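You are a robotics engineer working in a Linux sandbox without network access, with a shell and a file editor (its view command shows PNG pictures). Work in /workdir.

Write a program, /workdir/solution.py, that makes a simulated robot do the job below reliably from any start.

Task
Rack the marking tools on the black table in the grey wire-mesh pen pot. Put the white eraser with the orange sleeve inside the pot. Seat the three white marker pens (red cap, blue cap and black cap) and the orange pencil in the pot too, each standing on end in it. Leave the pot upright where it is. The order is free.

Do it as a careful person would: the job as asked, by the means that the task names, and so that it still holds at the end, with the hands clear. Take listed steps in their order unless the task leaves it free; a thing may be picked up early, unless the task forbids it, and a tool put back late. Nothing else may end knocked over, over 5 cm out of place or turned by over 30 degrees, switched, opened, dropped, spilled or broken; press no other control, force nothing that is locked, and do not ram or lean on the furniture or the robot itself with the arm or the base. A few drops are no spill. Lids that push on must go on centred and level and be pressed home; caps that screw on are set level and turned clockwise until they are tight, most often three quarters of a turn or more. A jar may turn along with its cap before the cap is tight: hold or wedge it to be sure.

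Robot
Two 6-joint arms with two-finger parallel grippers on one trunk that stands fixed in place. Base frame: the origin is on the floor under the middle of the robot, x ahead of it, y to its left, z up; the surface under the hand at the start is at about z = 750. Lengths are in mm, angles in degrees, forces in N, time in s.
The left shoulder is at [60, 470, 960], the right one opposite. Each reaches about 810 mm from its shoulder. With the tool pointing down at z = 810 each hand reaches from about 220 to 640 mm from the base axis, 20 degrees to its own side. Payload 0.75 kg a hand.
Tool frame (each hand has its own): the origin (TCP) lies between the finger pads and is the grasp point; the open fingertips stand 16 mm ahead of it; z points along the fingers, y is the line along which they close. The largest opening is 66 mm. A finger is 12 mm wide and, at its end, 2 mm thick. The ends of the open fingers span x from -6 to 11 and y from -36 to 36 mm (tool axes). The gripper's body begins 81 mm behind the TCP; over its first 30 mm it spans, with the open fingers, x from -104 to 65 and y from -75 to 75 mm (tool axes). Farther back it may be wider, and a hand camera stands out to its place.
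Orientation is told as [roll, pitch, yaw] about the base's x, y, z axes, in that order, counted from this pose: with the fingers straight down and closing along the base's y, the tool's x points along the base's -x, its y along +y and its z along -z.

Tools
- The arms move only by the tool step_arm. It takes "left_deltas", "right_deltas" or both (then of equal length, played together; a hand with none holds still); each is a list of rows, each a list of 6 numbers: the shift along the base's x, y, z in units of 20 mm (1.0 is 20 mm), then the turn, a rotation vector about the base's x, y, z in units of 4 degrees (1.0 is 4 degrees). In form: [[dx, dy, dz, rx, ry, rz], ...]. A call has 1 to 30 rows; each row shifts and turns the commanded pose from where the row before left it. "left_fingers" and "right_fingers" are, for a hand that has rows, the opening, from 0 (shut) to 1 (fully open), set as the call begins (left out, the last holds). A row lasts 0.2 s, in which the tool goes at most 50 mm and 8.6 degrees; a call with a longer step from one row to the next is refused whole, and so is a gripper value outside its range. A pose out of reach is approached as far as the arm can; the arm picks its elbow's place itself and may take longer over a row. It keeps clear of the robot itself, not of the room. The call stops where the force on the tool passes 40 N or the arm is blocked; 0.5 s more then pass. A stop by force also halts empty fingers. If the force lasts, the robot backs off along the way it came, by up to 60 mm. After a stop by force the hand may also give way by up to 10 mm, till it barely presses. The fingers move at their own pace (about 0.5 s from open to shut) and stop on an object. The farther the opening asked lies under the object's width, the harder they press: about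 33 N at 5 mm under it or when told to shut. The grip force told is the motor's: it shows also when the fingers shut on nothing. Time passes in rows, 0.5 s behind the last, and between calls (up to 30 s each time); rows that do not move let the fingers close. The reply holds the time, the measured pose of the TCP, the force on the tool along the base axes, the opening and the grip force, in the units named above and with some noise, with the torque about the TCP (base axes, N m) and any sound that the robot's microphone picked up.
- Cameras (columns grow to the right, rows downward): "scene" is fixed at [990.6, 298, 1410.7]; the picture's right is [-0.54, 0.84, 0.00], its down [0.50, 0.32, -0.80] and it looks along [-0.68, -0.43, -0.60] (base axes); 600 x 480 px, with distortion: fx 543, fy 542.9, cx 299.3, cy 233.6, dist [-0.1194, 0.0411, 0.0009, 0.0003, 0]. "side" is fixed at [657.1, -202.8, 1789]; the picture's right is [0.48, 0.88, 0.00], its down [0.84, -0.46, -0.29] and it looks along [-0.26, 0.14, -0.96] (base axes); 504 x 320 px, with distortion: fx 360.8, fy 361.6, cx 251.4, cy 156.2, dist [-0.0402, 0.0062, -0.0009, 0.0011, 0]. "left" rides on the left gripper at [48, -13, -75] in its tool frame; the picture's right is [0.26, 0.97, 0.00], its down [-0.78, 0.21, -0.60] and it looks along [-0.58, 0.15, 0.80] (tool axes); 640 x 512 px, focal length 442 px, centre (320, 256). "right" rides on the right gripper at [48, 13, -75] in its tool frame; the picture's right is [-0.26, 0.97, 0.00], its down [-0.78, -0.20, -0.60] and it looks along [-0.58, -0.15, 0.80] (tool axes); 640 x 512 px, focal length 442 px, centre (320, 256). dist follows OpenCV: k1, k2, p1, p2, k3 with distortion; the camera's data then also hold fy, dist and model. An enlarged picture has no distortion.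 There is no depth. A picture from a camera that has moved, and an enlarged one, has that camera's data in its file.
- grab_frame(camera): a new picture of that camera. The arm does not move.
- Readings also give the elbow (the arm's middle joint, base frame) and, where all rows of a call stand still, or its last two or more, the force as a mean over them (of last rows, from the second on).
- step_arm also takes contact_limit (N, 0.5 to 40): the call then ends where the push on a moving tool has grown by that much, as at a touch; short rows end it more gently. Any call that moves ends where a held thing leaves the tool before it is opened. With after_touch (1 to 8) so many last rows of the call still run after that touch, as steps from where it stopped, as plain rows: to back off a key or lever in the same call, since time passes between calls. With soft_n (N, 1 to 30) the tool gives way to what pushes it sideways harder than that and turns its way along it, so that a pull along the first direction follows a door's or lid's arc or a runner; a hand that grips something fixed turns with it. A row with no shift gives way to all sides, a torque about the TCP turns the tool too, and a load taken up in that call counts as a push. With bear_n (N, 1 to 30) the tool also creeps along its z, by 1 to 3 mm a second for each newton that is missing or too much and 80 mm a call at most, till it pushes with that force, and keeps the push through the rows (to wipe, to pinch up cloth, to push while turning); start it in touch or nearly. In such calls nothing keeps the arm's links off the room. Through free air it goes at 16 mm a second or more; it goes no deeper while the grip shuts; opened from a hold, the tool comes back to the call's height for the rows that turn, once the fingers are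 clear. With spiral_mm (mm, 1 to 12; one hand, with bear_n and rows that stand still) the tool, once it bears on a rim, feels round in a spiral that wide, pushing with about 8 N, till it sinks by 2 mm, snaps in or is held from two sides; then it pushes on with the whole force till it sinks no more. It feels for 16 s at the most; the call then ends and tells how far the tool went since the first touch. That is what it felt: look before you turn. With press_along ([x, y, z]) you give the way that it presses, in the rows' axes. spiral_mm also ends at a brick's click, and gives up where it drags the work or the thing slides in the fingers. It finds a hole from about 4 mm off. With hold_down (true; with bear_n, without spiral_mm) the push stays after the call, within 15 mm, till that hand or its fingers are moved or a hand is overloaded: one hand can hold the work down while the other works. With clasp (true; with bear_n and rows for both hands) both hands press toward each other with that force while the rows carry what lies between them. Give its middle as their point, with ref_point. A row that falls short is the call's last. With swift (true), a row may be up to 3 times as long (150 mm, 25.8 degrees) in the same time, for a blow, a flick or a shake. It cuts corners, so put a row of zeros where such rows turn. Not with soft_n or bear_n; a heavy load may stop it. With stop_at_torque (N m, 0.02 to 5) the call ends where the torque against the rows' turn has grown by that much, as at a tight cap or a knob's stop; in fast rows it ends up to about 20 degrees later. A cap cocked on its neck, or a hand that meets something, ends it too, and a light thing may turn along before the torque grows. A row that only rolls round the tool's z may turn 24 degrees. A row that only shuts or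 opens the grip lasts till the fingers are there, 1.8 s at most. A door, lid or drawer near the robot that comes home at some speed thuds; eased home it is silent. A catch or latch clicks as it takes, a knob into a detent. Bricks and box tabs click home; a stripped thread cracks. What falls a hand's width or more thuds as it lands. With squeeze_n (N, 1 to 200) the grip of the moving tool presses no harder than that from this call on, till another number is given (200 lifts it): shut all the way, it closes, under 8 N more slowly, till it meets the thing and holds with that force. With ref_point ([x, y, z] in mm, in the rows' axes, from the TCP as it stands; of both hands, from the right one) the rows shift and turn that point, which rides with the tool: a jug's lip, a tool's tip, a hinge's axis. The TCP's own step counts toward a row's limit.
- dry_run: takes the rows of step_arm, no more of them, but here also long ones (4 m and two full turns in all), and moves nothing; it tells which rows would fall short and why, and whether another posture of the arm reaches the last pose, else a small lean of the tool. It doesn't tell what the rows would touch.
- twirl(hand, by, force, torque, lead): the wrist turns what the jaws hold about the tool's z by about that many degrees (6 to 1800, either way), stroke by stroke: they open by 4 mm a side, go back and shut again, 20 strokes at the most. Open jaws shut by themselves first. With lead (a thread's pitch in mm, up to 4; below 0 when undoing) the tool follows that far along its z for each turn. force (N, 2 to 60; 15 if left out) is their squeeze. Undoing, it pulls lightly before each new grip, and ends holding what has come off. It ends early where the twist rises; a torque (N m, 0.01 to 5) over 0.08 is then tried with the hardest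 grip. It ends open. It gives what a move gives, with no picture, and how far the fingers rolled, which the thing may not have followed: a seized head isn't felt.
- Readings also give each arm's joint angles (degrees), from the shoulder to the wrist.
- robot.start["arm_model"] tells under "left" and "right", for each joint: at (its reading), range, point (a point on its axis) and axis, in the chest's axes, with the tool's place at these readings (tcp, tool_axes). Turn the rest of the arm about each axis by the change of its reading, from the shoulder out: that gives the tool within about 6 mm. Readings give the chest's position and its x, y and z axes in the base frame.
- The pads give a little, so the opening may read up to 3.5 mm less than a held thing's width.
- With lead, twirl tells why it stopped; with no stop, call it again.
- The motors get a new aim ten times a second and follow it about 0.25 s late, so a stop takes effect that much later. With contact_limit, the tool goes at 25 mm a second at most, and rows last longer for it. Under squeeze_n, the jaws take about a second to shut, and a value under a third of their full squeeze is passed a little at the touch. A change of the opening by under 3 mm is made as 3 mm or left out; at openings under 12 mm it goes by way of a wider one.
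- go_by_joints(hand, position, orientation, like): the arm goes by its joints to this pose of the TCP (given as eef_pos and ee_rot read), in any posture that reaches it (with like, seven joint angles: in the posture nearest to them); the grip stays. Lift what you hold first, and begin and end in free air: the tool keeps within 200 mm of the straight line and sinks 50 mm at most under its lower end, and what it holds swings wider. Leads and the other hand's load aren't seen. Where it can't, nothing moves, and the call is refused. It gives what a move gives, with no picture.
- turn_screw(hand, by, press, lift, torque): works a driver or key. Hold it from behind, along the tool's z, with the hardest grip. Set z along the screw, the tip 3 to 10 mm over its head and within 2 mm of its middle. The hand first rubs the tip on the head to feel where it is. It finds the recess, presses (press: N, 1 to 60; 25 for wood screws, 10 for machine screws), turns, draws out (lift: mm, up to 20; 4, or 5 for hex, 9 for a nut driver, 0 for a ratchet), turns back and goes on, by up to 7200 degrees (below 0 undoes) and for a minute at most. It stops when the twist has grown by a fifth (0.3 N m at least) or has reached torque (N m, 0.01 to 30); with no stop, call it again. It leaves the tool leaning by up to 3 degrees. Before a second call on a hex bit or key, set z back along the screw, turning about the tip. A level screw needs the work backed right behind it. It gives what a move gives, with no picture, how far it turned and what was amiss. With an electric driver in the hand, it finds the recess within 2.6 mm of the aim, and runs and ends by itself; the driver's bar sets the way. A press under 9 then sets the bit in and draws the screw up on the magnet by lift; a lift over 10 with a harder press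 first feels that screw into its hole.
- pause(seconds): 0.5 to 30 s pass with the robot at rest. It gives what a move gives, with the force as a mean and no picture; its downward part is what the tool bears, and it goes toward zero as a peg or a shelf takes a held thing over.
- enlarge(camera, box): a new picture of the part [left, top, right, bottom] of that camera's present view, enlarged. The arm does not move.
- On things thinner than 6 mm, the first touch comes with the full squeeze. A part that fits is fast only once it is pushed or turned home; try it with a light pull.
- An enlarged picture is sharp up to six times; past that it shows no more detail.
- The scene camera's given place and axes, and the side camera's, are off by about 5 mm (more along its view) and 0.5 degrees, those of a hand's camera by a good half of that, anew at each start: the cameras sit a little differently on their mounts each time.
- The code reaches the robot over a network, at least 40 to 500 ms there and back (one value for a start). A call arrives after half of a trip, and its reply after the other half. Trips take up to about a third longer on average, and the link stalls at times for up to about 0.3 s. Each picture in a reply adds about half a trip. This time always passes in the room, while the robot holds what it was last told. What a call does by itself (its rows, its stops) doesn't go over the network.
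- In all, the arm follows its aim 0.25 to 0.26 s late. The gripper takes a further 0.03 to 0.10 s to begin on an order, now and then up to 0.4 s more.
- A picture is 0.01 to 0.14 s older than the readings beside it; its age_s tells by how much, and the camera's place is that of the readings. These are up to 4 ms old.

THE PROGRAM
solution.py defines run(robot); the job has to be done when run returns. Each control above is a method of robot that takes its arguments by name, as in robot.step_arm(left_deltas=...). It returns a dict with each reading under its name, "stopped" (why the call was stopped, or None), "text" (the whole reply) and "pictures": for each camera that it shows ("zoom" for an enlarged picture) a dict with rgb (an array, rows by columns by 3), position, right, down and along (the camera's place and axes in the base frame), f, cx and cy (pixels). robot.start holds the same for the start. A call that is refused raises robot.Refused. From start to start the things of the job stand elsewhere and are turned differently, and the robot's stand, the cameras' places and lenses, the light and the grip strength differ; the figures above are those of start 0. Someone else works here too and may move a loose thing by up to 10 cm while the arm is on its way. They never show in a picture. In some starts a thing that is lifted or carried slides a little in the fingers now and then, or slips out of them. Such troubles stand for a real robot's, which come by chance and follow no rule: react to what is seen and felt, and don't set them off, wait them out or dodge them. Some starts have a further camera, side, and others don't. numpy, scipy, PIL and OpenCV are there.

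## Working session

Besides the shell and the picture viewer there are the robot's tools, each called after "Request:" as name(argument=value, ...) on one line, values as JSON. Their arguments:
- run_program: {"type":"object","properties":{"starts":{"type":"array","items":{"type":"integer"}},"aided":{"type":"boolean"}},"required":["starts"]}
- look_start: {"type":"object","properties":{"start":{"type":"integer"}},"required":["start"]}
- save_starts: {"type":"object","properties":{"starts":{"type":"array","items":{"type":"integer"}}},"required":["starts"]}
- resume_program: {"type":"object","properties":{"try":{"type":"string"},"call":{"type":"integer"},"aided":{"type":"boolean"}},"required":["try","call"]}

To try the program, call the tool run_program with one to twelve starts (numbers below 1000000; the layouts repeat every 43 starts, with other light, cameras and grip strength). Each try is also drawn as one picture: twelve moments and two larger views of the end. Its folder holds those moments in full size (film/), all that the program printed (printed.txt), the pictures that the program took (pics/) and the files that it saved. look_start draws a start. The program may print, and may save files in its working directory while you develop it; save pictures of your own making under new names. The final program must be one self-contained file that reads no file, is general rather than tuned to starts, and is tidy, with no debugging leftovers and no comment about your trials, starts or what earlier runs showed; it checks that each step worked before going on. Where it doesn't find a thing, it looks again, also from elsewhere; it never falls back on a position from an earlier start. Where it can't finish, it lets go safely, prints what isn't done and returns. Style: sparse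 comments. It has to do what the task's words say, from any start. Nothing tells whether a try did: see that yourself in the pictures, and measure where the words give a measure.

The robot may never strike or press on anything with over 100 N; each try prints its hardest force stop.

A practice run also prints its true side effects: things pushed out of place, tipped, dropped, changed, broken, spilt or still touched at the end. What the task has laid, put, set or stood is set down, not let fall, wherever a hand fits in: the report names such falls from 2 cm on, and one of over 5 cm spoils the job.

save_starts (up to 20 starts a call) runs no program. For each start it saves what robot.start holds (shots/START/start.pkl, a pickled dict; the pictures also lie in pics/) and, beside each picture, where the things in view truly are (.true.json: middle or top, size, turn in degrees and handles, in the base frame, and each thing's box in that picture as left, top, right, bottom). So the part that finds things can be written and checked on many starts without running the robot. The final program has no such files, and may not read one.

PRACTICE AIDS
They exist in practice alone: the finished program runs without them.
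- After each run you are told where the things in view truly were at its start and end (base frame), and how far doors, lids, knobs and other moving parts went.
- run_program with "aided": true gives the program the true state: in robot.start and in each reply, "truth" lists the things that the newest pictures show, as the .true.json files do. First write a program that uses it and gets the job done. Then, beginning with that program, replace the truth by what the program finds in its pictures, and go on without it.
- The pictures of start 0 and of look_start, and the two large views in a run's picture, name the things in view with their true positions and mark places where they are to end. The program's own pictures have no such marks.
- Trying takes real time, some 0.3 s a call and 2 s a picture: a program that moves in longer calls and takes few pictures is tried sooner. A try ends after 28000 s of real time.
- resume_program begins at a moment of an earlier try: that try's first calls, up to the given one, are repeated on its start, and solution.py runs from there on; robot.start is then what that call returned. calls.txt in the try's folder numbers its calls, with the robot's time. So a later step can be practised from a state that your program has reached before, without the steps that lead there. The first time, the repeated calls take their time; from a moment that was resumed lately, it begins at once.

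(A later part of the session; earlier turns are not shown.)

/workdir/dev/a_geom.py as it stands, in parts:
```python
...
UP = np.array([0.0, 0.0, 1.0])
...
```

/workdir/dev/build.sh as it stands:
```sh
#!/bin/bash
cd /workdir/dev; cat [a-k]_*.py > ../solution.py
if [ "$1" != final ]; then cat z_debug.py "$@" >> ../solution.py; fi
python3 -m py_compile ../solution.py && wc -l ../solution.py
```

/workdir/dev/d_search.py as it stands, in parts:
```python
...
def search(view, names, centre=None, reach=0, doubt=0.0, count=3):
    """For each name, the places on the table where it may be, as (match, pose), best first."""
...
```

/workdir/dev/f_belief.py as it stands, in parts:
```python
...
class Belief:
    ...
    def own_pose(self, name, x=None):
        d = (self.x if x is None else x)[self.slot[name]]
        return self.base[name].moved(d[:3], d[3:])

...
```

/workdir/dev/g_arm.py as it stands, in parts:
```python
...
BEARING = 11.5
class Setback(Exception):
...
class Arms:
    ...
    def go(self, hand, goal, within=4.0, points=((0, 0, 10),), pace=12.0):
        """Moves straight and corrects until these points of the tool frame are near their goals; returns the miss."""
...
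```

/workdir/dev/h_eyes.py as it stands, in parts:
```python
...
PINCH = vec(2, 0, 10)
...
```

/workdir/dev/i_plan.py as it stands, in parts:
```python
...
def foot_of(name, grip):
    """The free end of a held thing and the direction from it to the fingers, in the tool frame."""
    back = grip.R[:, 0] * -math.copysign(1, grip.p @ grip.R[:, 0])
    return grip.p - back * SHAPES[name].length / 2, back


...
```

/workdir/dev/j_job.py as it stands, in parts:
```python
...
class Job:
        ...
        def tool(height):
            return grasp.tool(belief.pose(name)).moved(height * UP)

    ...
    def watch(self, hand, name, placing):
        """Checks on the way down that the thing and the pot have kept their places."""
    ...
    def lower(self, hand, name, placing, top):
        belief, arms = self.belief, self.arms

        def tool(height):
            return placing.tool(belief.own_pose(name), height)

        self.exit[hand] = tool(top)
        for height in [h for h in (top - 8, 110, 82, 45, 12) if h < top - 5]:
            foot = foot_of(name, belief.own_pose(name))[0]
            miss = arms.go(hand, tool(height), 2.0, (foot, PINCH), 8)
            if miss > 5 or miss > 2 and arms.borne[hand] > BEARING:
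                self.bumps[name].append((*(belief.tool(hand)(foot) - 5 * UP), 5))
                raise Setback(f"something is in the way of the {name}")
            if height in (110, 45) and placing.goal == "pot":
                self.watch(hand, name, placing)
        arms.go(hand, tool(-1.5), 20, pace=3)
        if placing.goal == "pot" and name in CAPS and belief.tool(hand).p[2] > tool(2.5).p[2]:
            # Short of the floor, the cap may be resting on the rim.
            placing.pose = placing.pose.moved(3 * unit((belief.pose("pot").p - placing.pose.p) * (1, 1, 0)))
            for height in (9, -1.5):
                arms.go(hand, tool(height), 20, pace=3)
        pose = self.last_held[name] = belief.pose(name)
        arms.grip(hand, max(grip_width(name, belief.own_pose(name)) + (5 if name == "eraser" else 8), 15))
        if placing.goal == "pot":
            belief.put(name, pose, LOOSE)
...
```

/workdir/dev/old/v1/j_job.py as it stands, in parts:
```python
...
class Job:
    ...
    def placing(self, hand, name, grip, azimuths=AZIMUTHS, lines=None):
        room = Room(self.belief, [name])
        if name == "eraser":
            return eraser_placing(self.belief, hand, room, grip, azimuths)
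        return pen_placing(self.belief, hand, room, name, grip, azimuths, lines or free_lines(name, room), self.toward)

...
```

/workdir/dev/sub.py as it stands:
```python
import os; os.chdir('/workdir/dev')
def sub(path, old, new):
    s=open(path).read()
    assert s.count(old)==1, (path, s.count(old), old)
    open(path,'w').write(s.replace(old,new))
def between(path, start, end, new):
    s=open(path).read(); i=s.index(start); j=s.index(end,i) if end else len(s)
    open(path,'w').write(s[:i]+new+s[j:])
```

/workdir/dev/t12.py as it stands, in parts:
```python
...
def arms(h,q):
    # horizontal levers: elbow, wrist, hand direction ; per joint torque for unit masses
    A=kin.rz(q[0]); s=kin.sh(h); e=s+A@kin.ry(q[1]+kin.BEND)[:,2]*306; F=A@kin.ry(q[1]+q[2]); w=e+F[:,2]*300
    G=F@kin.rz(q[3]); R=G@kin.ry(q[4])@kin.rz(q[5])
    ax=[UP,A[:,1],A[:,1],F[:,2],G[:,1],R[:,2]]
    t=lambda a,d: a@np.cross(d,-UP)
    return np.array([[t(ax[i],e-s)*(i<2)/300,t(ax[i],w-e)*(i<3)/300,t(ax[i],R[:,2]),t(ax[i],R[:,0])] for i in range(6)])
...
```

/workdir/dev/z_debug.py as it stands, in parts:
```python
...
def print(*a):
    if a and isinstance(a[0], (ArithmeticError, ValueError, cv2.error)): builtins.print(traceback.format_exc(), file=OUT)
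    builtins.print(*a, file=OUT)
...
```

```bash
cd /workdir; cat > dev/t95.py <<'EOF'
import glob,re,sys
import numpy as np
rows=[]
for f in sorted(glob.glob('/workdir/runs/0[34]*/dbg.txt')):
    L=open(f).read().split('\n'); name=None; inl=False; last=None
    for l in L:
        if l.startswith('====='): name=l[6:]
        if l.startswith('lower pot'): inl=True; last=None
        elif l.startswith('lower'): inl=False
        elif inl and ' go [' in l: last=l
        elif inl and ' grip ' in l:
            m=re.search(r'miss ([\d.]+) off \[(.*?)\].*F \[(.*)\]',last)
            off=[float(x) for x in m.group(2).split()]
            rows.append((off[2],float(m.group(1)),name,f.split('/')[3],m.group(3)))
            inl=False
        elif inl and ('in the way' in l or 'shifted' in l): inl=False
rows.sort(reverse=True)
print(len(rows))
for r in rows[:25]: print(r)
z=np.array([r[0] for r in rows]); print(np.percentile(z,[1,10,50,90,99]))
EOF
python3 dev/t95.py; cat dev/g_arm.py; cat dev/z_debug.py
```

```text
649
(14.5, 9.5, 'pencil', '043_start762332', '-11.4, -11.1, 12.7')
(7.5, 5.1, 'pencil', '036_start133654', '-4.1, 7.6, 7.6')
(6.2, 4.2, 'pencil', '030_start732099', '-3.6, 1.6, 9.0')
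(6.0, 3.9, 'red marker', '031_start579870', '-1.3, 1.1, 9.1')
(5.9, 4.0, 'black marker', '031_start965406', '-1.8, -1.8, 4.9')
(5.7, 4.1, 'red marker', '031_start965406', '-3.1, 0.9, 7.2')
(5.6, 4.5, 'pencil', '036_start138419', '-11.7, 3.6, 7.8')
(5.6, 3.8, 'red marker', '035_start843119', '-2.5, 0.8, 8.8')
(5.2, 3.3, 'blue marker', '035_start979247', '-6.6, 1.3, 11.5')
(5.0, 3.6, 'black marker', '033_start793502', '0.9, -3.0, 10.1')
(5.0, 3.2, 'pencil', '043_start303094', '2.2, 0.4, 9.3')
(4.5, 3.3, 'blue marker', '042_start261986', '2.8, -0.7, 8.8')
(4.4, 3.2, 'black marker', '033_start666038', '-4.5, -8.0, 7.6')
(4.4, 2.9, 'pencil', '031_start820533', '-1.2, -1.0, 7.4')
(4.4, 2.8, 'black marker', '043_start303094', '1.4, -2.5, 10.9')
(4.2, 3.2, 'pencil', '032_start128381', '-8.3, -10.9, 7.3')
(4.2, 2.9, 'pencil', '042_start457271', '1.0, -4.6, 9.5')
(4.2, 2.7, 'black marker', '036_start926524', '-2.1, 2.6, 9.0')
(4.2, 2.6, 'pencil', '041_start86031', '-7.9, -11.7, 8.5')
(4.1, 3.3, 'pencil', '041_start344037', '-6.7, 5.7, 9.0')
(4.0, 3.3, 'eraser', '042_start169549', '-6.6, -5.7, 5.3')
(4.0, 3.0, 'pencil', '033_start793502', '-10.3, -20.0, 9.1')
(4.0, 2.4, 'pencil', '035_start387456', '-10.0, -15.7, 7.2')
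(3.8, 3.2, 'black marker', '033_start986706', '-6.5, -10.2, 9.4')
(3.8, 2.6, 'pencil', '036_start926524', '-9.2, 6.7, 8.2')
[-1.2 -0.1  1.4  3.1  5.6]


# ---------------------------------------------------------------- moving

SAG = np.radians([0, 1.05, 0.38, 0.43, 0.13, 0])
PLAY, PLAY_UNDER_LOAD = np.radians([0.14, 0.36, 0.37, 0.14, 0.17, 0.15]), np.radians([0, 0.59, 0, 0, 0, 0])
FULL_OPENING = 66.0
BEARING = 11.5


class Setback(Exception):
    pass


def eased(count):
    t = np.arange(1, count + 1) / count
    return t * t * (3 - 2 * t)


def between(start, goal, lift, t):
    """A way between two postures, on which the shoulder rises by lift."""
    return start + t * t * (3 - 2 * t) * (goal - start) - vec(0, lift * math.sin(math.pi * t), 0, 0, 0, 0)


class Arms:
    """Drives the arms by their joints, allowing for their sag and for the friction that makes them lag."""

    def __init__(self, robot, belief):
        self.robot, self.belief = robot, belief
        self.read, self.opening, self.borne, self.adrift = {}, {}, {}, set(HANDS)
        self.trim = {hand: np.zeros(6) for hand in HANDS}
        self.note(robot.start)
        self.command = {hand: chain(hand, q - SAG * loads(q))[2] for hand, q in belief.q.items()}
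        for hand in HANDS:
            belief.mount[hand] = self.read[hand].inv() @ View(robot.start["pictures"][hand], hand).told

    def note(self, reply):
        for hand in HANDS:
            R = Rotation.from_euler("xyz", reply[hand + "_ee_rot"], degrees=True).as_matrix() @ DOWN
            self.read[hand], self.opening[hand] = Pose(reply[hand + "_eef_pos"], R), reply[hand + "_gripper_width"]
            self.borne[hand] = reply[hand + "_ft_force"][2]
            self.belief.arm_at(hand, self.read[hand])

    def jump(self, hand, q):
        """A free move by the robot's own planner, after which the commanded pose is known exactly."""
        tool, side = chain(hand, q)[2], -SIDE[hand]
        like = np.degrees([side * q[0], q[1], 0, q[2], side * q[3], q[4], side * q[5]])
        angles = Rotation.from_matrix(tool.R @ DOWN).as_euler("xyz", degrees=True)
        reply = self.robot.go_by_joints(hand=hand, position=tool.p.tolist(), orientation=angles.tolist(),
                                        like=like.tolist())
        self.note(reply)
        self.command[hand] = self.read[hand] if reply["stopped"] else tool
        if not reply["stopped"]:
            self.adrift.discard(hand)

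    def send(self, hand, tools, opening=None):
        """Plays commanded poses; returns why the arm stopped, if it did."""
        rows, last = [], self.command[hand]
        for tool in tools:
            d = tool.minus(last)
            parts = int(max(norm(d[:3]) / 48, norm(d[3:]) / rad(8.4))) + 1
            rows += [(np.r_[d[:3] / 20, np.degrees(d[3:]) / 4] / parts).tolist()] * parts
            last = tool
        fingers = {} if opening is None else {hand + "_fingers": min(opening / FULL_OPENING, 1.0)}
        for first in range(0, len(rows), 30):
            reply = self.robot.step_arm(**{hand + "_deltas": rows[first:first + 30]}, **fingers)
            self.note(reply)
            if reply["stopped"] or "out of reach" in reply["text"]:
                self.adrift.add(hand)
            if reply["stopped"]:
                self.command[hand] = self.read[hand]
                return reply["stopped"]
        self.command[hand] = last
        return None

    def follow(self, hand, path, opening=None):
        """Takes the joints along these readings, and trims later commands by how far they fall short."""
        q, aim, trim = self.belief.q[hand], solve(hand, self.command[hand]), self.trim[hand]
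        lead = np.zeros(6) if aim is None else aim - q + SAG * loads(q) - trim
        tools = []
        for goal in path:
            play = PLAY + PLAY_UNDER_LOAD * np.abs(loads(goal))
            lead, q = np.clip(np.clip(lead, -play, play) + 15 * (goal - q), -play, play), goal
            tools.append(chain(hand, q - SAG * loads(q) + trim + lead)[2])
        stopped = self.send(hand, tools, opening)
        if not stopped:
            short = np.clip(q - self.belief.q[hand], -rad(0.8), rad(0.8))
            self.trim[hand] = np.clip(trim + 0.25 * short, -rad(1.5), rad(1.5))
        return stopped

    def swing(self, hand, goal, lift, slowness=1.0, opening=None):
        """Moves through the joints' own space; returns why it stopped, if it did."""
        q = self.belief.q[hand]
        tools = [chain(hand, between(q, goal, lift, t))[2] for t in np.linspace(0, 1, 9)]
        steps = np.array([b.minus(a) for a, b in zip(tools, tools[1:])])
        size = np.maximum(norm(steps[:, :3], axis=1) / 26, norm(steps[:, 3:], axis=1) / rad(5.5)).sum()
        return self.follow(hand, [between(q, goal, lift, t) for t in eased(int(slowness * size) + 3)], opening)

    def line(self, hand, goal, pace=12.0):
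        """Moves the tool straight to a true pose; returns why it stopped, if it did."""
        start = self.belief.tool(hand)
        d = goal.minus(start)
        count = int(max(norm(d[:3]), 150 * norm(d[3:])) / pace) + 2
        path = [self.belief.joints(hand, start.toward(goal, t)) for t in eased(count)]
        if any(q is None for q in path):
            raise Setback(f"the {hand} arm can't go straight there")
        return self.follow(hand, path)

    def go(self, hand, goal, within=4.0, points=((0, 0, 10),), pace=12.0):
        """Moves straight and corrects until these points of the tool frame are near their goals; returns the miss."""
        miss = math.inf
        for attempt in range(5):
            stopped = self.line(hand, goal, pace / (1 + attempt))
            if stopped and "force" not in stopped:
                raise Setback(f"the {hand} arm stopped: {stopped}")
            off = self.belief.tool(hand)(points) - goal(points)
            before, miss = miss, norm(off * (1, 1, 0.6), axis=1).max()
            high = off[:, 2].min()
            held_up = high > 3 and self.borne[hand] > BEARING or high > 7 and attempt > 1 and miss > 0.7 * before
            if miss < within or held_up and not stopped:
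                break
        return miss

    def touch_down(self, hand, goal):
        """Sinks the last millimetres in small steps, until the table bears the fingers, and then eases off."""
        self.line(hand, goal.moved(3.5 * UP), 3)
        touch = max(10, self.borne[hand] + 3.5)
        for height in (1.5, -0.5, -2.5, -4.5):
            before = self.command[hand]
            if self.belief.tool(hand).p[2] < goal.p[2] - 2 or self.line(hand, goal.moved(height * UP), 3):
                break
            if self.borne[hand] > touch:
                self.send(hand, [before])
                break

    def rest(self, hand):
        self.send(hand, [self.command[hand]] * 4)

    def grip(self, hand, opening):
        """A stop by force halts the fingers too, so the order is then given again."""
        for _ in range(3):
            if not self.send(hand, [self.command[hand]] * 4, opening):
                break
        return self.opening[hand]


import sys, pickle, copy, time, traceback
np.set_printoptions(precision=1, suppress=True, linewidth=220, legacy='1.25')
import builtins, io
OUT = io.StringIO()
def print(*a):
    if a and isinstance(a[0], (ArithmeticError, ValueError, cv2.error)): builtins.print(traceback.format_exc(), file=OUT)
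    builtins.print(*a, file=OUT)
KIND = {'pot': 'pen pot', 'eraser': 'eraser', 'pencil': 'orange pencil'}
class Spy:
    def __init__(s, robot):
        s.robot, s.start, s.Refused = robot, robot.start, robot.Refused
        s.n, s.t, s.truth, s.pic, s.log, s.npic = 0, 0, robot.start.get('truth', []), None, [], 0
    def __getattr__(s, name):
        def call(**k):
            o = getattr(s.robot, name)(**k); s.n += 1; s.t = o.get('t', s.t); s.truth = o.get('truth', s.truth)
            if o.get('pictures'):
                (c, p), = list(o['pictures'].items())[:1]; s.npic += 1; s.pic = (s.n, c, {a: b for a, b in p.items() if a != 'rgb'})
            if o.get('stopped'): print(f'[{s.n}] STOP', o['stopped'])
            extra = [l for l in o['text'].split('\n') if any(w in l.lower() for w in ('sound', 'thud', 'click', 'heard', 'slid', 'left the', 'reach'))]
            if extra: print(f'[{s.n}] TEXT', extra)
            if 'left_eef_pos' in o: s.last = o
            return o
        return call
def true_of(spy, name, pose):
    c = [t for t in spy.truth if t['name'] == KIND.get(name, 'marker pen')]
    mid = pose.p + (49 * UP if name == 'pot' else 0)
    return min(c, key=lambda t: norm(t['centre'] - mid)) if c else None
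def tell(spy, belief, name, P=None):
    P = P or belief.pose(name); t = true_of(spy, name, P)
    if t is None: return f'{name[:3]}@{P.p.round()}' + (f' lean {math.degrees(math.acos(min(1, abs(P.R[2, 0])))):.0f}' if abs(P.R[2, 0]) > .1 else '')
    e = P.p + (49 * UP if name == 'pot' else 0) - t['centre']
    s = f'{name[:3]}{e}'
    if name != 'pot' and (t.get('tilt') or abs(P.R[2, 0]) > .1):
        a = P.R[:, 0] * np.sign(P.R[2, 0]); s += f' az{math.degrees(heading(a)):.0f} el{math.degrees(math.asin(min(1, a[2]))):.0f} (T yaw{t.get("yaw"):.0f} tilt{t.get("tilt")} z{t.get("foot_top_z")[0]:.0f})'
    return s
def plain(o):
    if isinstance(o, Pose): return ('pose', o.p.copy(), o.R.copy())
    if isinstance(o, dict): return {k: plain(v) for k, v in o.items()}
    return copy.deepcopy(o)
def run(robot):
    spy = Spy(robot); G = globals()
    if 'prepare' in G: prepare(spy)
    job = Job(spy); B = job.belief
    def hook(obj, name, after=None, before=None):
        f = obj[name] if isinstance(obj, dict) else getattr(obj, name)
        def g(*a, **k):
            if before: before(*a, **k)
            r = f(*a, **k)
            if after: after(r, *a, **k)
            return r
        if isinstance(obj, dict): obj[name] = g
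        else: setattr(obj, name, g)
    def snap(r, camera, *a, **k):
        if r is not None:
            r.call = spy.pic[0]
            spy.log.append(dict(pic=spy.pic, npic=spy.npic, camera=camera, belief=plain({k: getattr(B, k) for k in ('x', 'P', 'base', 'holder', 'q', 'mount')}),
                                opening=dict(job.arms.opening), truth=spy.truth, racked=list(job.racked), facing=dict(job.eyes.facing)))
    hook(job.eyes, 'view', snap)
    def seen(r, view, *a, **k):
        if a and a[0] and (a[0] == ["eraser"] or "eraser" not in a[0]) and sys._getframe(2).f_code.co_name == "observe": return
        print(f'[{view.call}] t={spy.t:.0f} {view.camera}:', '; '.join(tell(spy, B, n) + f' m{Trace(view, n, B.pose(n)).match():.2f}' for n in sorted(r)))
    hook(job.eyes, 'observe', seen)
    hook(job.eyes, 'discover', lambda r, views, names, *a: print(f'[{views[0].call}] discover', '; '.join(tell(spy, B, n) if n in B.base else n + ' NOT FOUND' for n in names)))
    def pursued(r, views, name, guesses, *a, **k):
        print(f'[{views[0].call}] pursue n={len(guesses)} score {r[0]:.2f}', tell(spy, B, name, r[1]), 'moved', (r[1].p - guesses[0].p), f'{math.degrees(norm(turn_between(r[1].R[:, 0], guesses[0].R[:, 0]))):.0f}deg',
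              ' '.join(f'{v.camera[:2]}:{Trace(v, name, r[1]).match():.2f}/{Trace(v, name, r[1]).in_sight():.1f}' for v in views))
    hook(G, 'pursue', pursued)
    hook(job.arms, 'go', lambda r, hand, goal, *a, **k: print(f'[{spy.n}] go {goal.p.round()} miss {r:.1f} off {B.tool(hand).p - goal.p} w {job.arms.opening[hand]} F {spy.last.get(hand + "_ft_force")}'))
    hook(job.arms, 'touch_down', lambda r, hand, goal: print(f'[{spy.n}] touch {B.tool(hand).p[2] - goal.p[2]:.1f} Fz {job.arms.borne[hand]}'))
    hook(job.arms, 'grip', lambda r, hand, w: print(f'[{spy.n}] grip {w:.0f} -> {r} tool {B.tool(hand).p} lowest {placed(finger_points(r), B.tool(hand))[:, 2].min():.1f}'))
    hook(job, 'travel', lambda r, hand, goal, *a, **k: print(f'[{spy.n}] travel {hand} {np.degrees(goal).round()} err {np.degrees(np.abs(B.q[hand] - goal)).max():.1f}'))
    hook(job, 'advance', before=lambda name, *a: print('=====', name))
    hook(job, 'recover', before=lambda: print('!!!!! RECOVER', spy.n))
    def grasped(r, self, *a):
        hand, g = r
        if not g: return print('plan none')
        T = g.tool(B.pose(g.name))
        print(f'plan {hand} cost {g.cost:.1f} {g.goal} slant {math.degrees(slant_of(g.name, g.grip)):.0f} tool {T.p.round()} az {math.degrees(heading(-T.R[:, 0])):.0f} cpu {time.process_time() - t0:.0f}')
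    hook(Planner, 'grasp', grasped)
    hook(Planner, 'push', lambda r, self: print('push', r[0], r[0] and ([t.p.round() for t in r[1]], r[1][0].R[:, 2], r[2].p, math.degrees(heading(r[2].R[:, 0])), getattr(self, 'total', 0))))
    def lowering(hand, name, P, top):
        f, t = ends(name, P.pose); o = B.pose('pot').p + 4 * UP if P.goal == 'pot' else 0
        print(f'lower {P.goal} cost {P.cost:.1f} foot {f - o} top {t - o} az {math.degrees(heading(P.tool(B.own_pose(name)).R[:, 2])):.0f}')
    hook(job, 'lower', before=lowering)
    def reviewed(r, hand, *a):
        tp = true_of(spy, 'pot', B.pose('pot'))
        for t in spy.truth if tp else ():
            d = np.array(t['centre'], float) - tp['centre']
            if norm(d[:2]) < 60: print('   TRUE', t['name'], d if t is not tp else t['centre'], 'yaw', t['yaw'], 'tilt', t['tilt'], t['foot_top_z'])
    hook(job, 'rack', reviewed); hook(job.eyes, 'strays', lambda r, v: print('strays', r))
    moves = []
    hook(job.arms, 'send', lambda r, hand, tools, *a, **k: moves.append((spy.n, hand, [solve(hand, t) for t in tools], B.q[hand].copy(), r, job.held(hand), spy.last.get(hand + '_ft_force'))))
    hook(job.arms, 'jump', lambda r, hand, q: (moves.append((spy.n, hand, [q], B.q[hand].copy(), 'jump', None, None)), print(f'[{spy.n}] jump', hand)))
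    hook(job.eyes, 'lay', lambda r, name, pose, *a: print('lay', name, pose.p))
    if 'extra' in G: extra(job, spy, hook)
    t0 = time.process_time()
    try: job.run()
    except Exception: print(traceback.format_exc())
    print('cpu', round(time.process_time() - t0), 'calls', spy.n, 'pictures', len(spy.log), 'attempts', job.attempts)
    for h in HANDS: k = B.x[B.slot[h]]; print(h, np.degrees(k[:6]), k[6:9], k[15:18], 'sd', np.sqrt(np.diag(B.P))[B.slot[h]][15:18])
    for c in job.eyes.fixed: k = B.x[B.slot[c]]; print(c, k[:3], np.degrees(k[3:]))
    open('dbg.txt', 'w').write(OUT.getvalue())
    builtins.print(' | '.join(l[:70] for l in OUT.getvalue().split('\n') if l.startswith(('the ', 'there ', 'something', 'Not ', 'The ', 'Traceback', 'cpu')) or 'TEXT' in l)[-700:])
    pickle.dump(spy.log, open('log.pkl', 'wb')); pickle.dump(moves, open('moves.pkl', 'wb'))
```

```bash
cd /workdir/dev; cat h_eyes.py
```

```text
# ---------------------------------------------------------------- looking

ENOUGH = {"pot": 0.2, "eraser": 0.5, "pencil": 0.42, "red marker": 0.42, "blue marker": 0.42, "black marker": 0.33}
FAVOUR, SEEN_IN_POT = 0.12, 0.25
LOOK_ALIKES = ("eraser", "black marker")
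HELD = spread(3, 0.5, 3, 1, 4, 1)
LOOSE = spread(3, 3, 2, 4, 4, 4)
FLOOR = TABLE + POT.floor
PINCH = vec(2, 0, 10)


def tinted(view, pose):
    """Whether there is colour on what looks like the black marker, or just past its butt."""
    for x in ((28, 60), (-50, -10), (-101, -69)):
        part = strip(view, pose, *x, vec(-3, 0, 3))
        if part is not None:
            r, g, b = part.mean((0, 1))
            if max(r - max(g, b), b - r) > 0.3 * (part.mean() + 25):
                return True
    return False


def runs_on_white(view, name, pose):
    """Whether the white of a marker's barrel goes on over its cap or past its butt."""
    surface = pose.moved(8 * unit(np.cross(pose.R[:, 0], np.cross(view.pose.p - pose.p, pose.R[:, 0]))))
    parts = [strip(view, surface, *x, vec(-4, 0, 4), name) for x in ((-50, 10), (30, 58), (-66.5, -62.5), (-90, -74))]
    barrel, cap, butt, beyond = (math.nan if part is None else np.median(part.min(2)) for part in parts)
    return cap > (0.75 if name == "black marker" else 0.87) * barrel or butt > 0.75 * barrel and beyond > 0.75 * barrel


def mere_glare(view, pose):
    """Whether what looks like the black marker lies in a white patch and lacks its dark ends."""
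    trace = Trace(view, "black marker", pose)
    votes, seen = trace.votes()
    barrel, dark = (trace.layer == WHITE) & (view.shows(trace.uv) * trace.weight > 0.5), trace.layer == DARK
    return (seen[barrel] == 0).sum() > 0.4 * barrel.sum() and votes[dark] @ seen[dark] <= 0.35 * seen[dark].sum()


def widest(cov):
    return math.sqrt(np.linalg.eigvalsh(cov[:3, :3])[-1])


def inside(name, pose, pot, margin=0.0):
    balls = placed(SHAPES[name].balls, pose)
    low = balls[balls[:, 2] < TABLE + POT.height]
    return len(low) > 0 and (norm(low[:, :2] - pot[:2], axis=1) + low[:, 3]).max() < POT.inner + margin


def pen_guesses(name, pose, pot):
    """Ways in which a pen may have come to stand in the pot."""
    room, (foot, top) = POT.inner - SHAPES[name].radius, ends(name, pose)
    flips = (1,) if on_end(pose) and inside(name, pose, pot, 6) else (1, -1)
    fine, coarse = (spots[norm(spots, axis=1) < room + 1] for spots in (grid(35, 3.5), grid(32, 8)))
    rim = [room * bearing(a)[:2] for a in np.radians(np.arange(0, 360, 10))]
    lines = [(a, a) for a in fine] + [((foot - pot)[:2], b) for b in fine] + [(a, b) for a in coarse for b in rim]
    for a, b in lines:
        way = unit(vec(*(b - a), POT.height - POT.floor))
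        middle = vec(*(pot[:2] + a), FLOOR + 1) + way * SHAPES[name].length / 2
        for flip in flips:
            yield Pose(middle, rot_of(turn_between(top - foot, way)) @ pose.R @ np.diag([flip, flip, 1]))


def upright_guesses(name, about, pot):
    """Ways in which a fallen pen may have come to stand on the table, by itself or against the pot."""
    shape = SHAPES[name]
    for foot in grid(92, 4) + about[:2]:
        gap = norm(pot[:2] - foot) - POT.radius - shape.radius
        leaning = vec(*(gap * unit(pot[:2] - foot)), POT.height)
        ways = [unit(way) for way in (UP, leaning) if gap > 0 and norm(way) < shape.length]
        for way, flip in itertools.product(ways, (1, -1)):
            yield Pose(vec(*foot, TABLE) + way * shape.length / 2, rot_of(turn_between(vec(flip, 0, 0), way)))


def eraser_guesses(pot):
    """Ways in which the eraser may stand, lean or lie in the pot."""
    chance = np.random.default_rng(0)
    for _ in range(4500):
        pitch = chance.choice([0, math.pi / 2, -math.pi / 2, chance.uniform(-1.4, 1.4), chance.uniform(-1.4, 1.4)])
        R = rot_z(chance.uniform(0, 2 * math.pi)) @ rot_y(pitch) @ rot_of((chance.choice([0, 0, math.pi / 2]), 0, 0))
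        spot = (POT.inner - 8 - 14 * math.cos(pitch)) * chance.uniform(-1, 1, 2)
        pose = Pose((*(pot[:2] + spot), FLOOR + np.abs(R[2]) @ Eraser.half), R)
        if inside("eraser", pose, pot, -1):
            yield pose


class Eyes:
    def __init__(self, robot, belief, arms):
        self.robot, self.belief, self.arms = robot, belief, arms
        pictures = robot.start["pictures"]
        self.fixed = {camera: View(pictures[camera], camera) for camera in ("scene", "side") if camera in pictures}
        self.racked, self.facing, self.backgrounds, self.discovered = [], {}, {}, {}
        self.ruled_out, self.sightings = ({name: [] for name in SHAPES} for _ in range(2))
        self.bare = self.clear = None

    def view(self, camera, about=None, reach=0):
        """A new picture, if asked enlarged about a point; None where that point is out of the picture."""
        if about is None:
            picture = self.robot.grab_frame(camera=camera)["pictures"][camera]
        else:
            wide = self.fixed[camera]
            wide.pose = self.belief.camera(wide)
            uv, half = wide.pixels(about), max(reach * wide.scale(about), 20)
            if np.any(uv < 0) or np.any(uv > wide.size):
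                return None
            box = np.r_[np.maximum(uv - half, 0), np.minimum(uv + half, wide.size - 1)]
            picture = self.robot.enlarge(camera=camera, box=[int(v) for v in box])["pictures"]["zoom"]
        view = View(picture, camera)
        if camera in HANDS:
            self.belief.arm_at(camera, view.told @ self.belief.mount[camera].inv())
        self.furnish(view)
        if camera in HANDS:
            hide_fingers(view, self.belief.tool(camera), self.arms.opening[camera])
        return view

    def views(self, about, reach, *hands):
        views = [self.view(hand) for hand in hands] + [self.view(camera, about, reach) for camera in self.fixed]
        return [view for view in views if view]

    def furnish(self, *views):
        belief = self.belief
        for view in views:
            view.pose, view.blockers = belief.camera(view), belief.balls()
            for hand in HANDS:
                if hand != view.camera:
                    view.blockers[hand] = arm_balls(hand, belief.q[hand], belief.tool(hand), self.arms.opening[hand])

    def parking(self, hand):
        """The resting posture in which an arm hides the least of the table from the fixed cameras."""
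        spots = np.array([(x, y, TABLE) for x in range(240, 721, 30) for y in range(-440, 441, 40)])
        options = []
        for waist in np.radians([8, 35, 55]) * SIDE[hand]:
            tool = Pose(SHOULDER[hand] + 220 * bearing(waist) + 30 * UP, pointing(waist, 0))
            q = solve(hand, tool)
            balls = arm_balls(hand, q, tool, FULL_OPENING) + (0, 0, 0, 20)
            hidden = sum(behind(view.told.p, spots, balls).mean() for view in self.fixed.values())
            options.append((hidden + abs(waist) / 50, q))
        return min(options, key=lambda entry: entry[0])[1]

    def plausible(self, view, name, match, pose):
        if match < ENOUGH[name] or name == "black marker" and (tinted(view, pose) or mere_glare(view, pose)):
            return False
        if name in CAPS and runs_on_white(view, name, pose):
            return False
        if name == "pot":
            return True
        own = placed(SHAPES[name].balls, pose)
        if any(np.mean(depths(own, balls) > 5) > 0.5 for balls in self.belief.balls([name]).values()):
            return False
        return "pot" not in self.belief.base or norm((pose.p - self.belief.pose("pot").p)[:2]) > 40

    def locate(self, view, name, reach=0):
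        """The pose in which the view shows a thing, or None; reach widens the search on the table."""
        expected, cov = self.belief.pose(name), self.belief.doubt(view, name)
        sigma, sight = widest(cov), Trace(view, name, expected).in_sight()
        if sight < (0.3 if sigma < 8 else 0.15) and not reach:
            return None
        fixed_in_place, options = self.belief.holder[name] or name in self.racked, []
        leeway = 2 * cov + spread(1, 1, 0.5, 0.3, 0.3, 0.5)
        if fixed_in_place or sigma < 8:
            pose = refine([view], name, expected, leeway, 2 * sigma + 2)
            options.append((Trace(view, name, pose).match(), pose))
        if fixed_in_place:
            return options[0][1] if options[0][0] > 0.33 else None
        if on_end(expected):
            if not options or options[0][0] < 0.35:
                guesses = [expected.moved((*shift, 0)) for shift in sorted(grid(min(3 * sigma + 6, 45), 3), key=norm)]
                options = [pursue([view], name, guesses, spread(3, 3, 2, 1, 1, 4))]
            if options[0][0] > (0.35 if sigma < 8 else 0.45):
                return options[0][1]
        if options and options[0][0] > ENOUGH[name] + 0.25:
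            return options[0][1]
        doubt = min(math.sqrt(cov[2, 2]), 8)
        if options:
            options = [(match + FAVOUR, pose) for match, pose in options]
            match, pose = slide(view, name, expected, doubt)
            options.append((match + FAVOUR / 2, pose))
            if name == "eraser" and not on_end(expected):
                options.append(settle(view, name, twin(name, expected), doubt))
        if sight > 0.7 or sigma >= 8 or reach or name == "pot":
            options += search(view, [name], expected.p, min(3 * sigma + 12, 90) + reach, doubt, 2)[name]

        def merit(option):
            shown = Trace(view, name, option[1]).in_sight()
            return option[0] + 0.3 * shown + 0.7 * min(shown, sight)

        options = [option for option in options if self.plausible(view, name, *option)]
        return max(options, key=merit)[1] if options else None

    def turn_about(self, view, name, pose):
        """Weighs up which way round the pencil or the black marker lies, and returns its pose in the view."""
        known = self.belief.pose(name)
        if pose.R[:, 0] @ known.R[:, 0] < 0:
            pose = twin(name, pose)
        evidence = right_way_round(view, name, pose) * min(view.scale(pose.p), 1.5)
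        self.facing[name] = self.facing.get(name, 0) + float(np.clip(evidence, -3, 3))
        if self.facing[name] < 0:
            self.facing[name] *= -1
            self.belief.put(name, twin(name, known), on_table(name, 30, 15))
            pose = twin(name, pose)
        return settle(view, name, pose, 2)[1]

    def has_moved(self, view, name, pose):
        cov = self.belief.doubt(view, name)
        floor = 1.5 + 0.3 * math.sqrt(np.diag(cov)[:3].max())
        k = [0, 1] if name == "pot" else [0, 1, 5]
        miss = pose.minus(self.belief.pose(name))
        strain = miss[k] @ np.linalg.solve((cov + spread(floor, floor, 0, 0, 0, 2))[np.ix_(k, k)], miss[k])
        return strain > 16 or name == "eraser" and norm(miss[3:5]) > 0.7

    def far_fetched(self, view, name, pose):
        """Whether a find is too weak, or too far off, to trust while the view is uncertain itself."""
        if widest(self.belief.doubt(view, name)) < 8:
            return False
        if name == "pot":
            return view.camera in HANDS and Trace(view, name, pose).match() < 0.35
        return norm(pose.p - self.belief.pose(name).p) > 30 and self.has_moved(view, name, pose)

    def lay(self, name, pose, reach=40):
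        if name == "pot" and name in self.belief.base:
            shift = (pose.p - self.belief.pose(name).p) * (1, 1, 0)
            for other in self.racked:
                self.belief.put(other, self.belief.pose(other).moved(shift), LOOSE)
        self.belief.put(name, resting(name, pose), on_table(name, reach, reach / 2))

    def observe(self, view, names=None, hunt=None):
        """Learns from a view and returns the things that it confirms; the small eraser is sought last."""
        belief, found = self.belief, {}
        names = names or [name for name in belief.base if name not in self.racked]
        if "eraser" in names and len(names) > 1 and not belief.holder["eraser"]:
            others = [name for name in names if name != "eraser"]
            return self.observe(view, others, hunt) | self.observe(view, ["eraser"], hunt)
        self.furnish(view)
        for name in names:
            pose = self.locate(view, name, 120 if name == hunt else 0)
            if pose is None:
                continue
            if not belief.holder[name] and name not in self.racked:
                if name != hunt and self.far_fetched(view, name, pose):
                    continue
                if name in ("pencil", "black marker") and not on_end(pose):
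                    pose = self.turn_about(view, name, pose)
                if self.has_moved(view, name, pose):
                    self.lay(name, pose)
            found[name] = pose
        if not found or belief.learn(view, found):
            return set(found)
        weakest_first = sorted(found, key=lambda name: Trace(view, name, found[name]).match())
        for left_out in weakest_first if len(found) > 1 else ():
            rest = {name: pose for name, pose in found.items() if name != left_out}
            if belief.learn(view, rest, 25):
                return set(rest)
        return set()

    def shapes(self, names):
        return [placed(SHAPES[name].balls, self.belief.pose(name)) for name in names]

    def remember(self, view):
        self.backgrounds[view.camera] = view.without(self.shapes(self.belief.base))

    def mistaken(self, view, name, match, pose):
        """Whether a find has been ruled out, or was there already while the real thing lay elsewhere."""
        if any(norm(pose.p - place) < 25 for place in self.ruled_out[name]):
            return True
        background = self.backgrounds.get(view.camera)
        if not background or not self.sightings[name]:
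            return False
        background.pose = self.belief.camera(background)
        return Trace(background, name, pose).match() > 0.6 * match

    def candidates(self, view, names, *area):
        """For each name, the places where the view shows such a thing, apart from the things already known."""
        view = view.without(self.shapes(name for name in self.belief.base if name != "pot" or self.racked))
        return {name: [(match, pose) for match, pose in options
                       if self.plausible(view, name, match, pose) and not self.mistaken(view, name, match, pose)]
                for name, options in search(view, names, *area).items()}

    def discover(self, views, names, *area):
        """Searches views for things whose places aren't known; last for those that others are easily taken for."""
        found = {}
        for late in (None, *LOOK_ALIKES):
            group = [name for name in names if (name if name in LOOK_ALIKES else None) == late]
            finds = [(*options[0], view, name) for view in views
                     for name, options in self.candidates(view, group, *area).items() if options]
            for _, pose, view, name in sorted(finds, key=lambda find: -find[0]):
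                if name not in found:
                    found[name], self.facing[name], self.discovered[name] = (view, pose), 0.3, pose.p
                    self.lay(name, pose)
        for view in views:
            own = {name: pose for name, (source, pose) in found.items() if source is view}
            if own:
                self.belief.learn(view, own)

    def discover_upright(self, views, name, about):
        self.furnish(*views)

        def allowed(option):
            return all(norm(option.p - place) > 25 for place in self.ruled_out[name])

        guesses = list(upright_guesses(name, about, self.belief.pose("pot").p))
        score, pose = pursue(views, name, guesses, spread(3, 3, 1, 3, 3, 0), allowed)
        if score > 0.45:
            self.belief.put(name, pose, spread(3, 3, 1, 2, 2, 0))

    def strays(self, view):
        """The things counted as racked that this view shows on the table."""
        return [name for name, options in self.candidates(view, self.racked).items()
                if options and options[0][0] > ENOUGH[name] + 0.1]

    def lose(self, name, for_good=False):
        """Forgets a thing's place, and shuns it if told to or if the thing was never seen there from near."""
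        if for_good:
            self.sightings[name].clear()
        last = self.belief.pose(name).p
        for place in (last, self.discovered.pop(name, last)):
            if all(norm(place - other) > 25 for other in self.sightings[name]):
                self.ruled_out[name].append(place)
        self.belief.drop(name)

    def map_table(self, view):
        bare, littered = clutter_of(view, self.shapes(self.belief.base))
        self.bare, self.clear = Margin(bare), Margin(~littered)

    def confirm(self, hand, name):
        """False if a camera has the thing's place in sight, yet none finds it there."""
        in_sight = False
        for camera in [hand, *self.fixed]:
            view = self.view(camera, None if camera == hand else self.belief.pose(name).p, 120)
            if view and name in self.observe(view):
                return True
            in_sight |= bool(view) and Trace(view, name, self.belief.pose(name)).in_sight() > 0.4
        return not in_sight

    def check_grip(self, views, name):
        """Finds how a held thing sits in the fingers, however it may have slid; returns all that the views confirm."""
        belief = self.belief
        hand = belief.holder[name]
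        tool, grip = belief.tool(hand), belief.own_pose(name)
        self.furnish(*views)

        def allowed(option):
            end_on = norm(option.inv()(views[0].pose.p)[1:]) < SHAPES[name].radius + 3 and name != "eraser"
            return not end_on and abs(option.inv()(tool(PINCH))[0]) < SHAPES[name].length / 2 + 4

        def guesses(turns, slides):
            options = [tool @ Pose(PINCH, rot_y(rad(turn))) @ Pose(-PINCH) @ grip @ Pose((slide, 0, 0))
                       for turn in turns for slide in slides]
            return [tool @ grip, *filter(allowed, options)]

        def merit(option):
            leap = norm(option.p - before.p) / 25 + norm(turn_between(option.R[:, 0], before.R[:, 0])) / rad(12)
            return support(views, name, option) - min(leap, 0.8 + 0.25 * leap)

        axes = np.kron(np.eye(2), tool.R)
        cov = axes @ (HELD + spread(0, 1, 0, 0, 0, 0)) @ axes.T
        before = refine(views, name, tool @ grip, cov)
        near, far = guesses(range(-14, 15, 2), range(-6, 7, 3)), guesses(range(-44, 45, 2), range(-24, 25, 6))
        pose = max([before] + [pursue(views, name, options, cov, allowed)[1] for options in (near, far)], key=merit)
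        belief.put(name, squared(tool.inv() @ pose) if agreement(views, name, pose) > 0.3 else grip, HELD, hand)
        return set().union(*(self.observe(view) for view in views))

    def foot_doubt(self, name):
        """How far off the free end of a held thing may be, in the direction in which it can swing."""
        grip, k = self.belief.own_pose(name), self.belief.slot[name]
        foot, back = foot_of(name, grip)
        swing = np.cross(back, (0, 1, 0))
        lever = np.r_[swing, np.cross(foot - grip.p, swing)]
        return math.sqrt(lever @ self.belief.P[np.ix_(k, k)] @ lever)

    def see_pot(self, views):
        """Whether the views show the pot, where it was or else nearby."""
        in_place = [self.observe(view, ["pot"]) for view in views]
        return any(in_place) or any(self.observe(view, ["pot"], "pot") for view in views)

    def check_racked(self, views, name, afresh=False):
        """Finds how a thing stands in the pot and returns how well it is seen there; it seldom moves once seen."""
        belief = self.belief
        pose, pot = belief.pose(name), belief.pose("pot").p
        others = np.vstack([*self.shapes(other for other in self.racked if other != name), NO_BALL])

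        def allowed(option):
            return inside(name, option, pot, 4) and depths(placed(SHAPES[name].balls, option), others).max() < 6

        self.furnish(*views)
        score, found = pursue(views, name, [pose], LOOSE, allowed)
        if afresh or score < 0.4:
            guesses = eraser_guesses(pot) if name == "eraser" else pen_guesses(name, pose, pot)
            elsewhere = pursue(views, name, [pose, *filter(allowed, guesses)], LOOSE, allowed)
            if afresh or support(views, name, elsewhere[1]) > support(views, name, found) + 2.3:
                score, found = elsewhere
        if score > SEEN_IN_POT:
            belief.put(name, found, spread(1.5, 1.5, 1.5, 2, 2, 2))
        return score
```

```bash
cd /workdir/dev; python3 - <<'EOF'
from sub import *
sub('j_job.py', '''        self.exit[hand] = tool(top)
        for height in [h for h in (top - 8, 110, 82, 45, 12) if h < top - 5]:
            foot = foot_of(name, belief.own_pose(name))[0]
            miss = arms.go(hand, tool(height), 2.0, (foot, PINCH), 8)
            if miss > 5 or miss > 2 and arms.borne[hand] > BEARING:
                self.bumps[name].append((*(belief.tool(hand)(foot) - 5 * UP), 5))
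                raise Setback(f"something is in the way of the {name}")
            if height in (110, 45) and placing.goal == "pot":
                self.watch(hand, name, placing)
        arms.go(hand, tool(-1.5), 20, pace=3)
''', '''        def foot():
            return foot_of(name, belief.own_pose(name))[0]

        def bump():
            self.bumps[name].append((*(belief.tool(hand)(foot()) - 5 * UP), 5))
            return Setback(f"something is in the way of the {name}")

        self.exit[hand] = tool(top)
        for height in [h for h in (top - 8, 110, 82, 45, 12) if h < top - 5]:
            miss = arms.go(hand, tool(height), 2.0, (foot(), PINCH), 8)
            if miss > 5 or miss > 2 and arms.borne[hand] > BEARING:
                raise bump()
            if height in (110, 45) and placing.goal == "pot":
                self.watch(hand, name, placing)
        arms.go(hand, tool(-1.5), 20, pace=3)
        if placing.goal == "pot" and belief.tool(hand).p[2] > tool(8).p[2] and len(self.bumps[name]) < 5:
            raise bump()
''')
EOF
cat x3.py; ./build.sh x3.py
```

```text
def extra(job, spy, hook):
    del job.eyes.fixed['side']
    job.parked = {hand: job.eyes.parking(hand) for hand in HANDS}
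2553 ../solution.py
```

Request:
run_program(starts=[762332,154346,674843,149570,195421,258035])

```text
start 762332: the program ran to its end; ended at 627 s after 305 calls; force stops 0; side effects: none; picture: runs/044_start762332/film.png
truly, at the start (base frame, mm): eraser middle [504.0, -201.0, 756.0], turned 49.0 degrees; pen pot middle [484.0, 72.0, 799.0], turned -63.0 degrees; marker pen middle [602.0, 208.0, 759.0], turned 113.0 degrees; marker pen middle [406.0, 292.0, 759.0], turned 141.0 degrees; marker pen middle [428.0, -249.0, 759.0], turned -98.0 degrees; orange pencil middle [296.0, -51.0, 753.0], turned 172.0 degrees; white tailor's chalk middle [300.0, -166.0, 753.0], turned -90.0 degrees
truly, at the end (base frame, mm): eraser middle [482.0, 50.0, 785.0], turned 131.0 degrees; pen pot middle [482.0, 72.0, 799.0], turned -62.0 degrees; marker pen middle [500.0, 63.0, 821.0], turned -86.0 degrees; marker pen middle [497.0, 87.0, 821.0], turned -112.0 degrees; marker pen middle [462.0, 69.0, 821.0], turned 34.0 degrees; orange pencil middle [463.0, 87.0, 816.0], turned -16.0 degrees; white tailor's chalk middle [300.0, -166.0, 753.0], turned -90.0 degrees
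cpu 104 calls 305 pictures 104 attempts {'eraser': 3, 'pencil': 1, 're

start 154346: the program ran to its end; ended at 631 s after 282 calls; force stops 1, the hardest at 40 N; side effects: none; picture: runs/044_start154346/film.png
truly, at the start (base frame, mm): eraser middle [537.0, -352.0, 756.0], turned 154.0 degrees; pen pot middle [500.0, -124.0, 799.0], turned -90.0 degrees; marker pen middle [587.0, 99.0, 759.0], turned 98.0 degrees; marker pen middle [423.0, -25.0, 759.0], turned -13.0 degrees; marker pen middle [421.0, -214.0, 759.0], turned -84.0 degrees; orange pencil middle [328.0, -264.0, 753.0], turned 163.0 degrees; white tailor's chalk middle [350.0, -324.0, 753.0], turned -90.0 degrees
truly, at the end (base frame, mm): eraser middle [505.0, -118.0, 785.0], turned -71.0 degrees; pen pot middle [500.0, -124.0, 799.0], turned -90.0 degrees; marker pen middle [485.0, -107.0, 821.0], turned -26.0 degrees; marker pen middle [519.0, -134.0, 821.0], turned 69.0 degrees; marker pen middle [493.0, -145.0, 821.0], turned 4.0 degrees; orange pencil middle [474.0, -125.0, 817.0], turned -1.0 degrees; white tailor's chalk middle [350.0, -324.0, 753.0], turned -90.0 degrees
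[35] TEXT ['stopped in row 7 (right hand): the held thing left the too | the right arm stopped: stopped in row 7 (right hand): the held thing l | cpu 83 calls 282 pictures 83 attempts {'eraser': 3, 'pencil': 1, 'red

start 674843: the program ran to its end; ended at 717 s after 337 calls; force stops 0; side effects: none; picture: runs/044_start674843/film.png
truly, at the start (base frame, mm): eraser middle [555.0, -109.0, 756.0], turned 82.0 degrees; pen pot middle [450.0, 112.0, 799.0], turned -90.0 degrees; marker pen middle [561.0, 199.0, 759.0], turned 13.0 degrees; marker pen middle [395.0, 285.0, 759.0], turned 52.0 degrees; marker pen middle [356.0, -208.0, 759.0], turned 1.0 degrees; orange pencil middle [255.0, -13.0, 753.0], turned 71.0 degrees; white tailor's chalk middle [300.0, -88.0, 753.0], turned -90.0 degrees
truly, at the end (base frame, mm): eraser middle [474.0, 114.0, 785.0], turned 133.0 degrees; pen pot middle [451.0, 112.0, 799.0], turned -90.0 degrees; marker pen middle [459.0, 91.0, 821.0], turned -115.0 degrees; marker pen middle [459.0, 131.0, 821.0], turned -119.0 degrees; marker pen middle [434.0, 104.0, 821.0], turned 33.0 degrees; orange pencil middle [428.0, 127.0, 817.0], turned 162.0 degrees
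the red marker isn't where it was | [241] TEXT ['stopped in row 7 (right hand): the held thing left the to | the right arm stopped: stopped in row 7 (right hand): the held thing l | cpu 102 calls 337 pictures 102 attempts {'eraser': 2, 'pencil': 1, 're

start 149570: the program ran to its end; ended at 885 s after 386 calls; force stops 1, the hardest at 40 N; side effects: none; picture: runs/044_start149570/film.png
truly, at the start (base frame, mm): eraser middle [367.0, -205.0, 756.0], turned 175.0 degrees; pen pot middle [450.0, -61.0, 799.0], turned -90.0 degrees; marker pen middle [563.0, 156.0, 759.0], turned -137.0 degrees; marker pen middle [395.0, 78.0, 759.0], turned -133.0 degrees; marker pen middle [457.0, -268.0, 759.0], turned -166.0 degrees; orange pencil middle [301.0, -63.0, 753.0], turned 88.0 degrees; white tailor's chalk middle [300.0, -261.0, 753.0], turned -90.0 degrees
truly, at the end (base frame, mm): eraser middle [451.0, -57.0, 785.0], turned 92.0 degrees; pen pot middle [449.0, -61.0, 799.0], turned -89.0 degrees; marker pen middle [467.0, -69.0, 821.0], turned -87.0 degrees; marker pen middle [437.0, -42.0, 821.0], turned -101.0 degrees; marker pen middle [429.0, -72.0, 821.0], turned 79.0 degrees; orange pencil middle [443.0, -87.0, 817.0], turned 64.0 degrees; white tailor's chalk middle [300.0, -261.0, 753.0], turned -90.0 degrees
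the black marker isn't where it was | the black marker isn't where it was | the black marker isn't where it was | cpu 146 calls 386 pictures 146 attempts {'eraser': 2, 'pencil': 1, 're

start 195421: the program ran to its end; ended at 536 s after 265 calls; force stops 0; side effects: none; picture: runs/044_start195421/film.png
truly, at the start (base frame, mm): eraser middle [403.0, 86.0, 756.0], turned -169.0 degrees; pen pot middle [537.0, 149.0, 799.0], turned -130.0 degrees; marker pen middle [564.0, 346.0, 759.0], turned 141.0 degrees; marker pen middle [326.0, 352.0, 759.0], turned -106.0 degrees; marker pen middle [359.0, -111.0, 759.0], turned 144.0 degrees; orange pencil middle [266.0, 91.0, 753.0], turned 24.0 degrees; white tailor's chalk middle [300.0, -36.0, 753.0], turned -90.0 degrees
truly, at the end (base frame, mm): eraser middle [542.0, 147.0, 785.0], turned -118.0 degrees; pen pot middle [537.0, 149.0, 799.0], turned -130.0 degrees; marker pen middle [548.0, 166.0, 821.0], turned -86.0 degrees; marker pen middle [535.0, 130.0, 821.0], turned -5.0 degrees; marker pen middle [514.0, 155.0, 821.0], turned -55.0 degrees; orange pencil middle [514.0, 135.0, 818.0], turned -150.0 degrees
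the blue marker isn't where it was | cpu 86 calls 265 pictures 83 attempts {'eraser': 2, 'pencil': 1, 'red

start 258035: the program ran to its end; ended at 697 s after 325 calls; force stops 0; side effects: none; picture: runs/044_start258035/film.png
truly, at the start (base frame, mm): eraser middle [611.0, 56.0, 756.0], turned -162.0 degrees; pen pot middle [600.0, 144.0, 799.0], turned 179.0 degrees; marker pen middle [608.0, 308.0, 759.0], turned -88.0 degrees; marker pen middle [437.0, 196.0, 759.0], turned 121.0 degrees; marker pen middle [498.0, -102.0, 759.0], turned -4.0 degrees; orange pencil middle [315.0, 208.0, 753.0], turned -12.0 degrees
truly, at the end (base frame, mm): eraser middle [620.0, 136.0, 785.0], turned -161.0 degrees; pen pot middle [601.0, 144.0, 799.0], turned 179.0 degrees; marker pen middle [618.0, 162.0, 821.0], turned -5.0 degrees; marker pen middle [603.0, 126.0, 821.0], turned 4.0 degrees; marker pen middle [595.0, 165.0, 821.0], turned -57.0 degrees; orange pencil middle [578.0, 134.0, 817.0], turned -159.0 degrees
the black marker isn't where it was | cpu 83 calls 325 pictures 97 attempts {'eraser': 3, 'pencil': 1, 'red
```

```bash
cd /workdir/dev; mkdir -p old/v29 && cp [a-k]_*.py old/v29/; ./build.sh final; cd ..; awk 'length>120' solution.py | wc -l; python3 -m pyflakes solution.py 2>&1 | head; grep -nE "#" solution.py; grep -nE "open\(|pickle|truth|print\(|import " solution.py
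python3 - <<'EOF'
import ast,re,collections
src=open('/workdir/solution.py').read(); t=ast.parse(src)
words=collections.Counter(re.findall(r'[A-Za-z_]\w*',src))
defs=set()
for n in ast.walk(t):
    if isinstance(n,(ast.FunctionDef,ast.ClassDef)): defs.add(n.name)
    if isinstance(n,ast.Name) and isinstance(n.ctx,ast.Store): defs.add(n.id)
    if isinstance(n,ast.Attribute) and isinstance(n.ctx,ast.Store): defs.add(n.attr)
    if isinstance(n,ast.arg): defs.add(n.arg)
    if isinstance(n,ast.alias): defs.add(n.asname or n.name)
print([d for d in defs if words[d]<2])
# unused locals / args per function
for f in ast.walk(t):
    if isinstance(f,ast.FunctionDef):
        st={n.id for n in ast.walk(f) if isinstance(n,ast.Name) and isinstance(n.ctx,ast.Store)}|{a.arg for a in f.args.args}
        ld={n.id for n in ast.walk(f) if isinstance(n,ast.Name) and isinstance(n.ctx,ast.Load)}
        u=st-ld-{'_','self'}
        if u: print(f.name,u)
EOF
```

```text
2444 ../solution.py
0
python3.13: No module named pyflakes
105:# ---------------------------------------------------------------- pictures
191:# ---------------------------------------------------------------- shapes
192:# An outline is a table of rows: point, tangent, outward direction, layer, weight, ridge width.
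251:    # Boxes: from, to, half width, half height, layer, and the ends that belong to them.
447:# Cross sections of a finger: tool z, least and greatest x, inner and outer face from the gap's side.
463:# ---------------------------------------------------------------- searching the table
729:# ---------------------------------------------------------------- arm geometry
811:# ---------------------------------------------------------------- what is known
813:# Joint offsets, base shift, give of the joints under load, and the camera's seat on the hand.
948:# ---------------------------------------------------------------- moving
1092:# ---------------------------------------------------------------- looking
1486:# ---------------------------------------------------------------- planning
1492:# Tilts, leans and skews of the tool on a lying thing.
1716:        # Unless it leans squarely on the rim, it rolls along it.
1959:# ---------------------------------------------------------------- the job
2299:            # Short of the floor, the cap may be resting on the rim.
7:import copy
8:import itertools
9:import math
11:import cv2
12:import numpy as np
13:from scipy.spatial.distance import cdist
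14:from scipy.spatial.transform import Rotation
2410:            print(trouble)
2434:            print("Not done: the pot can't be found standing upright, so nothing is known to be racked in it.")
2438:                print(f"Not done: the {name} isn't in the pot.")
2440:                print(f"The {name} was let go in the pot, but couldn't be seen there.")
['__matmul__']
outline {'eye'}
```

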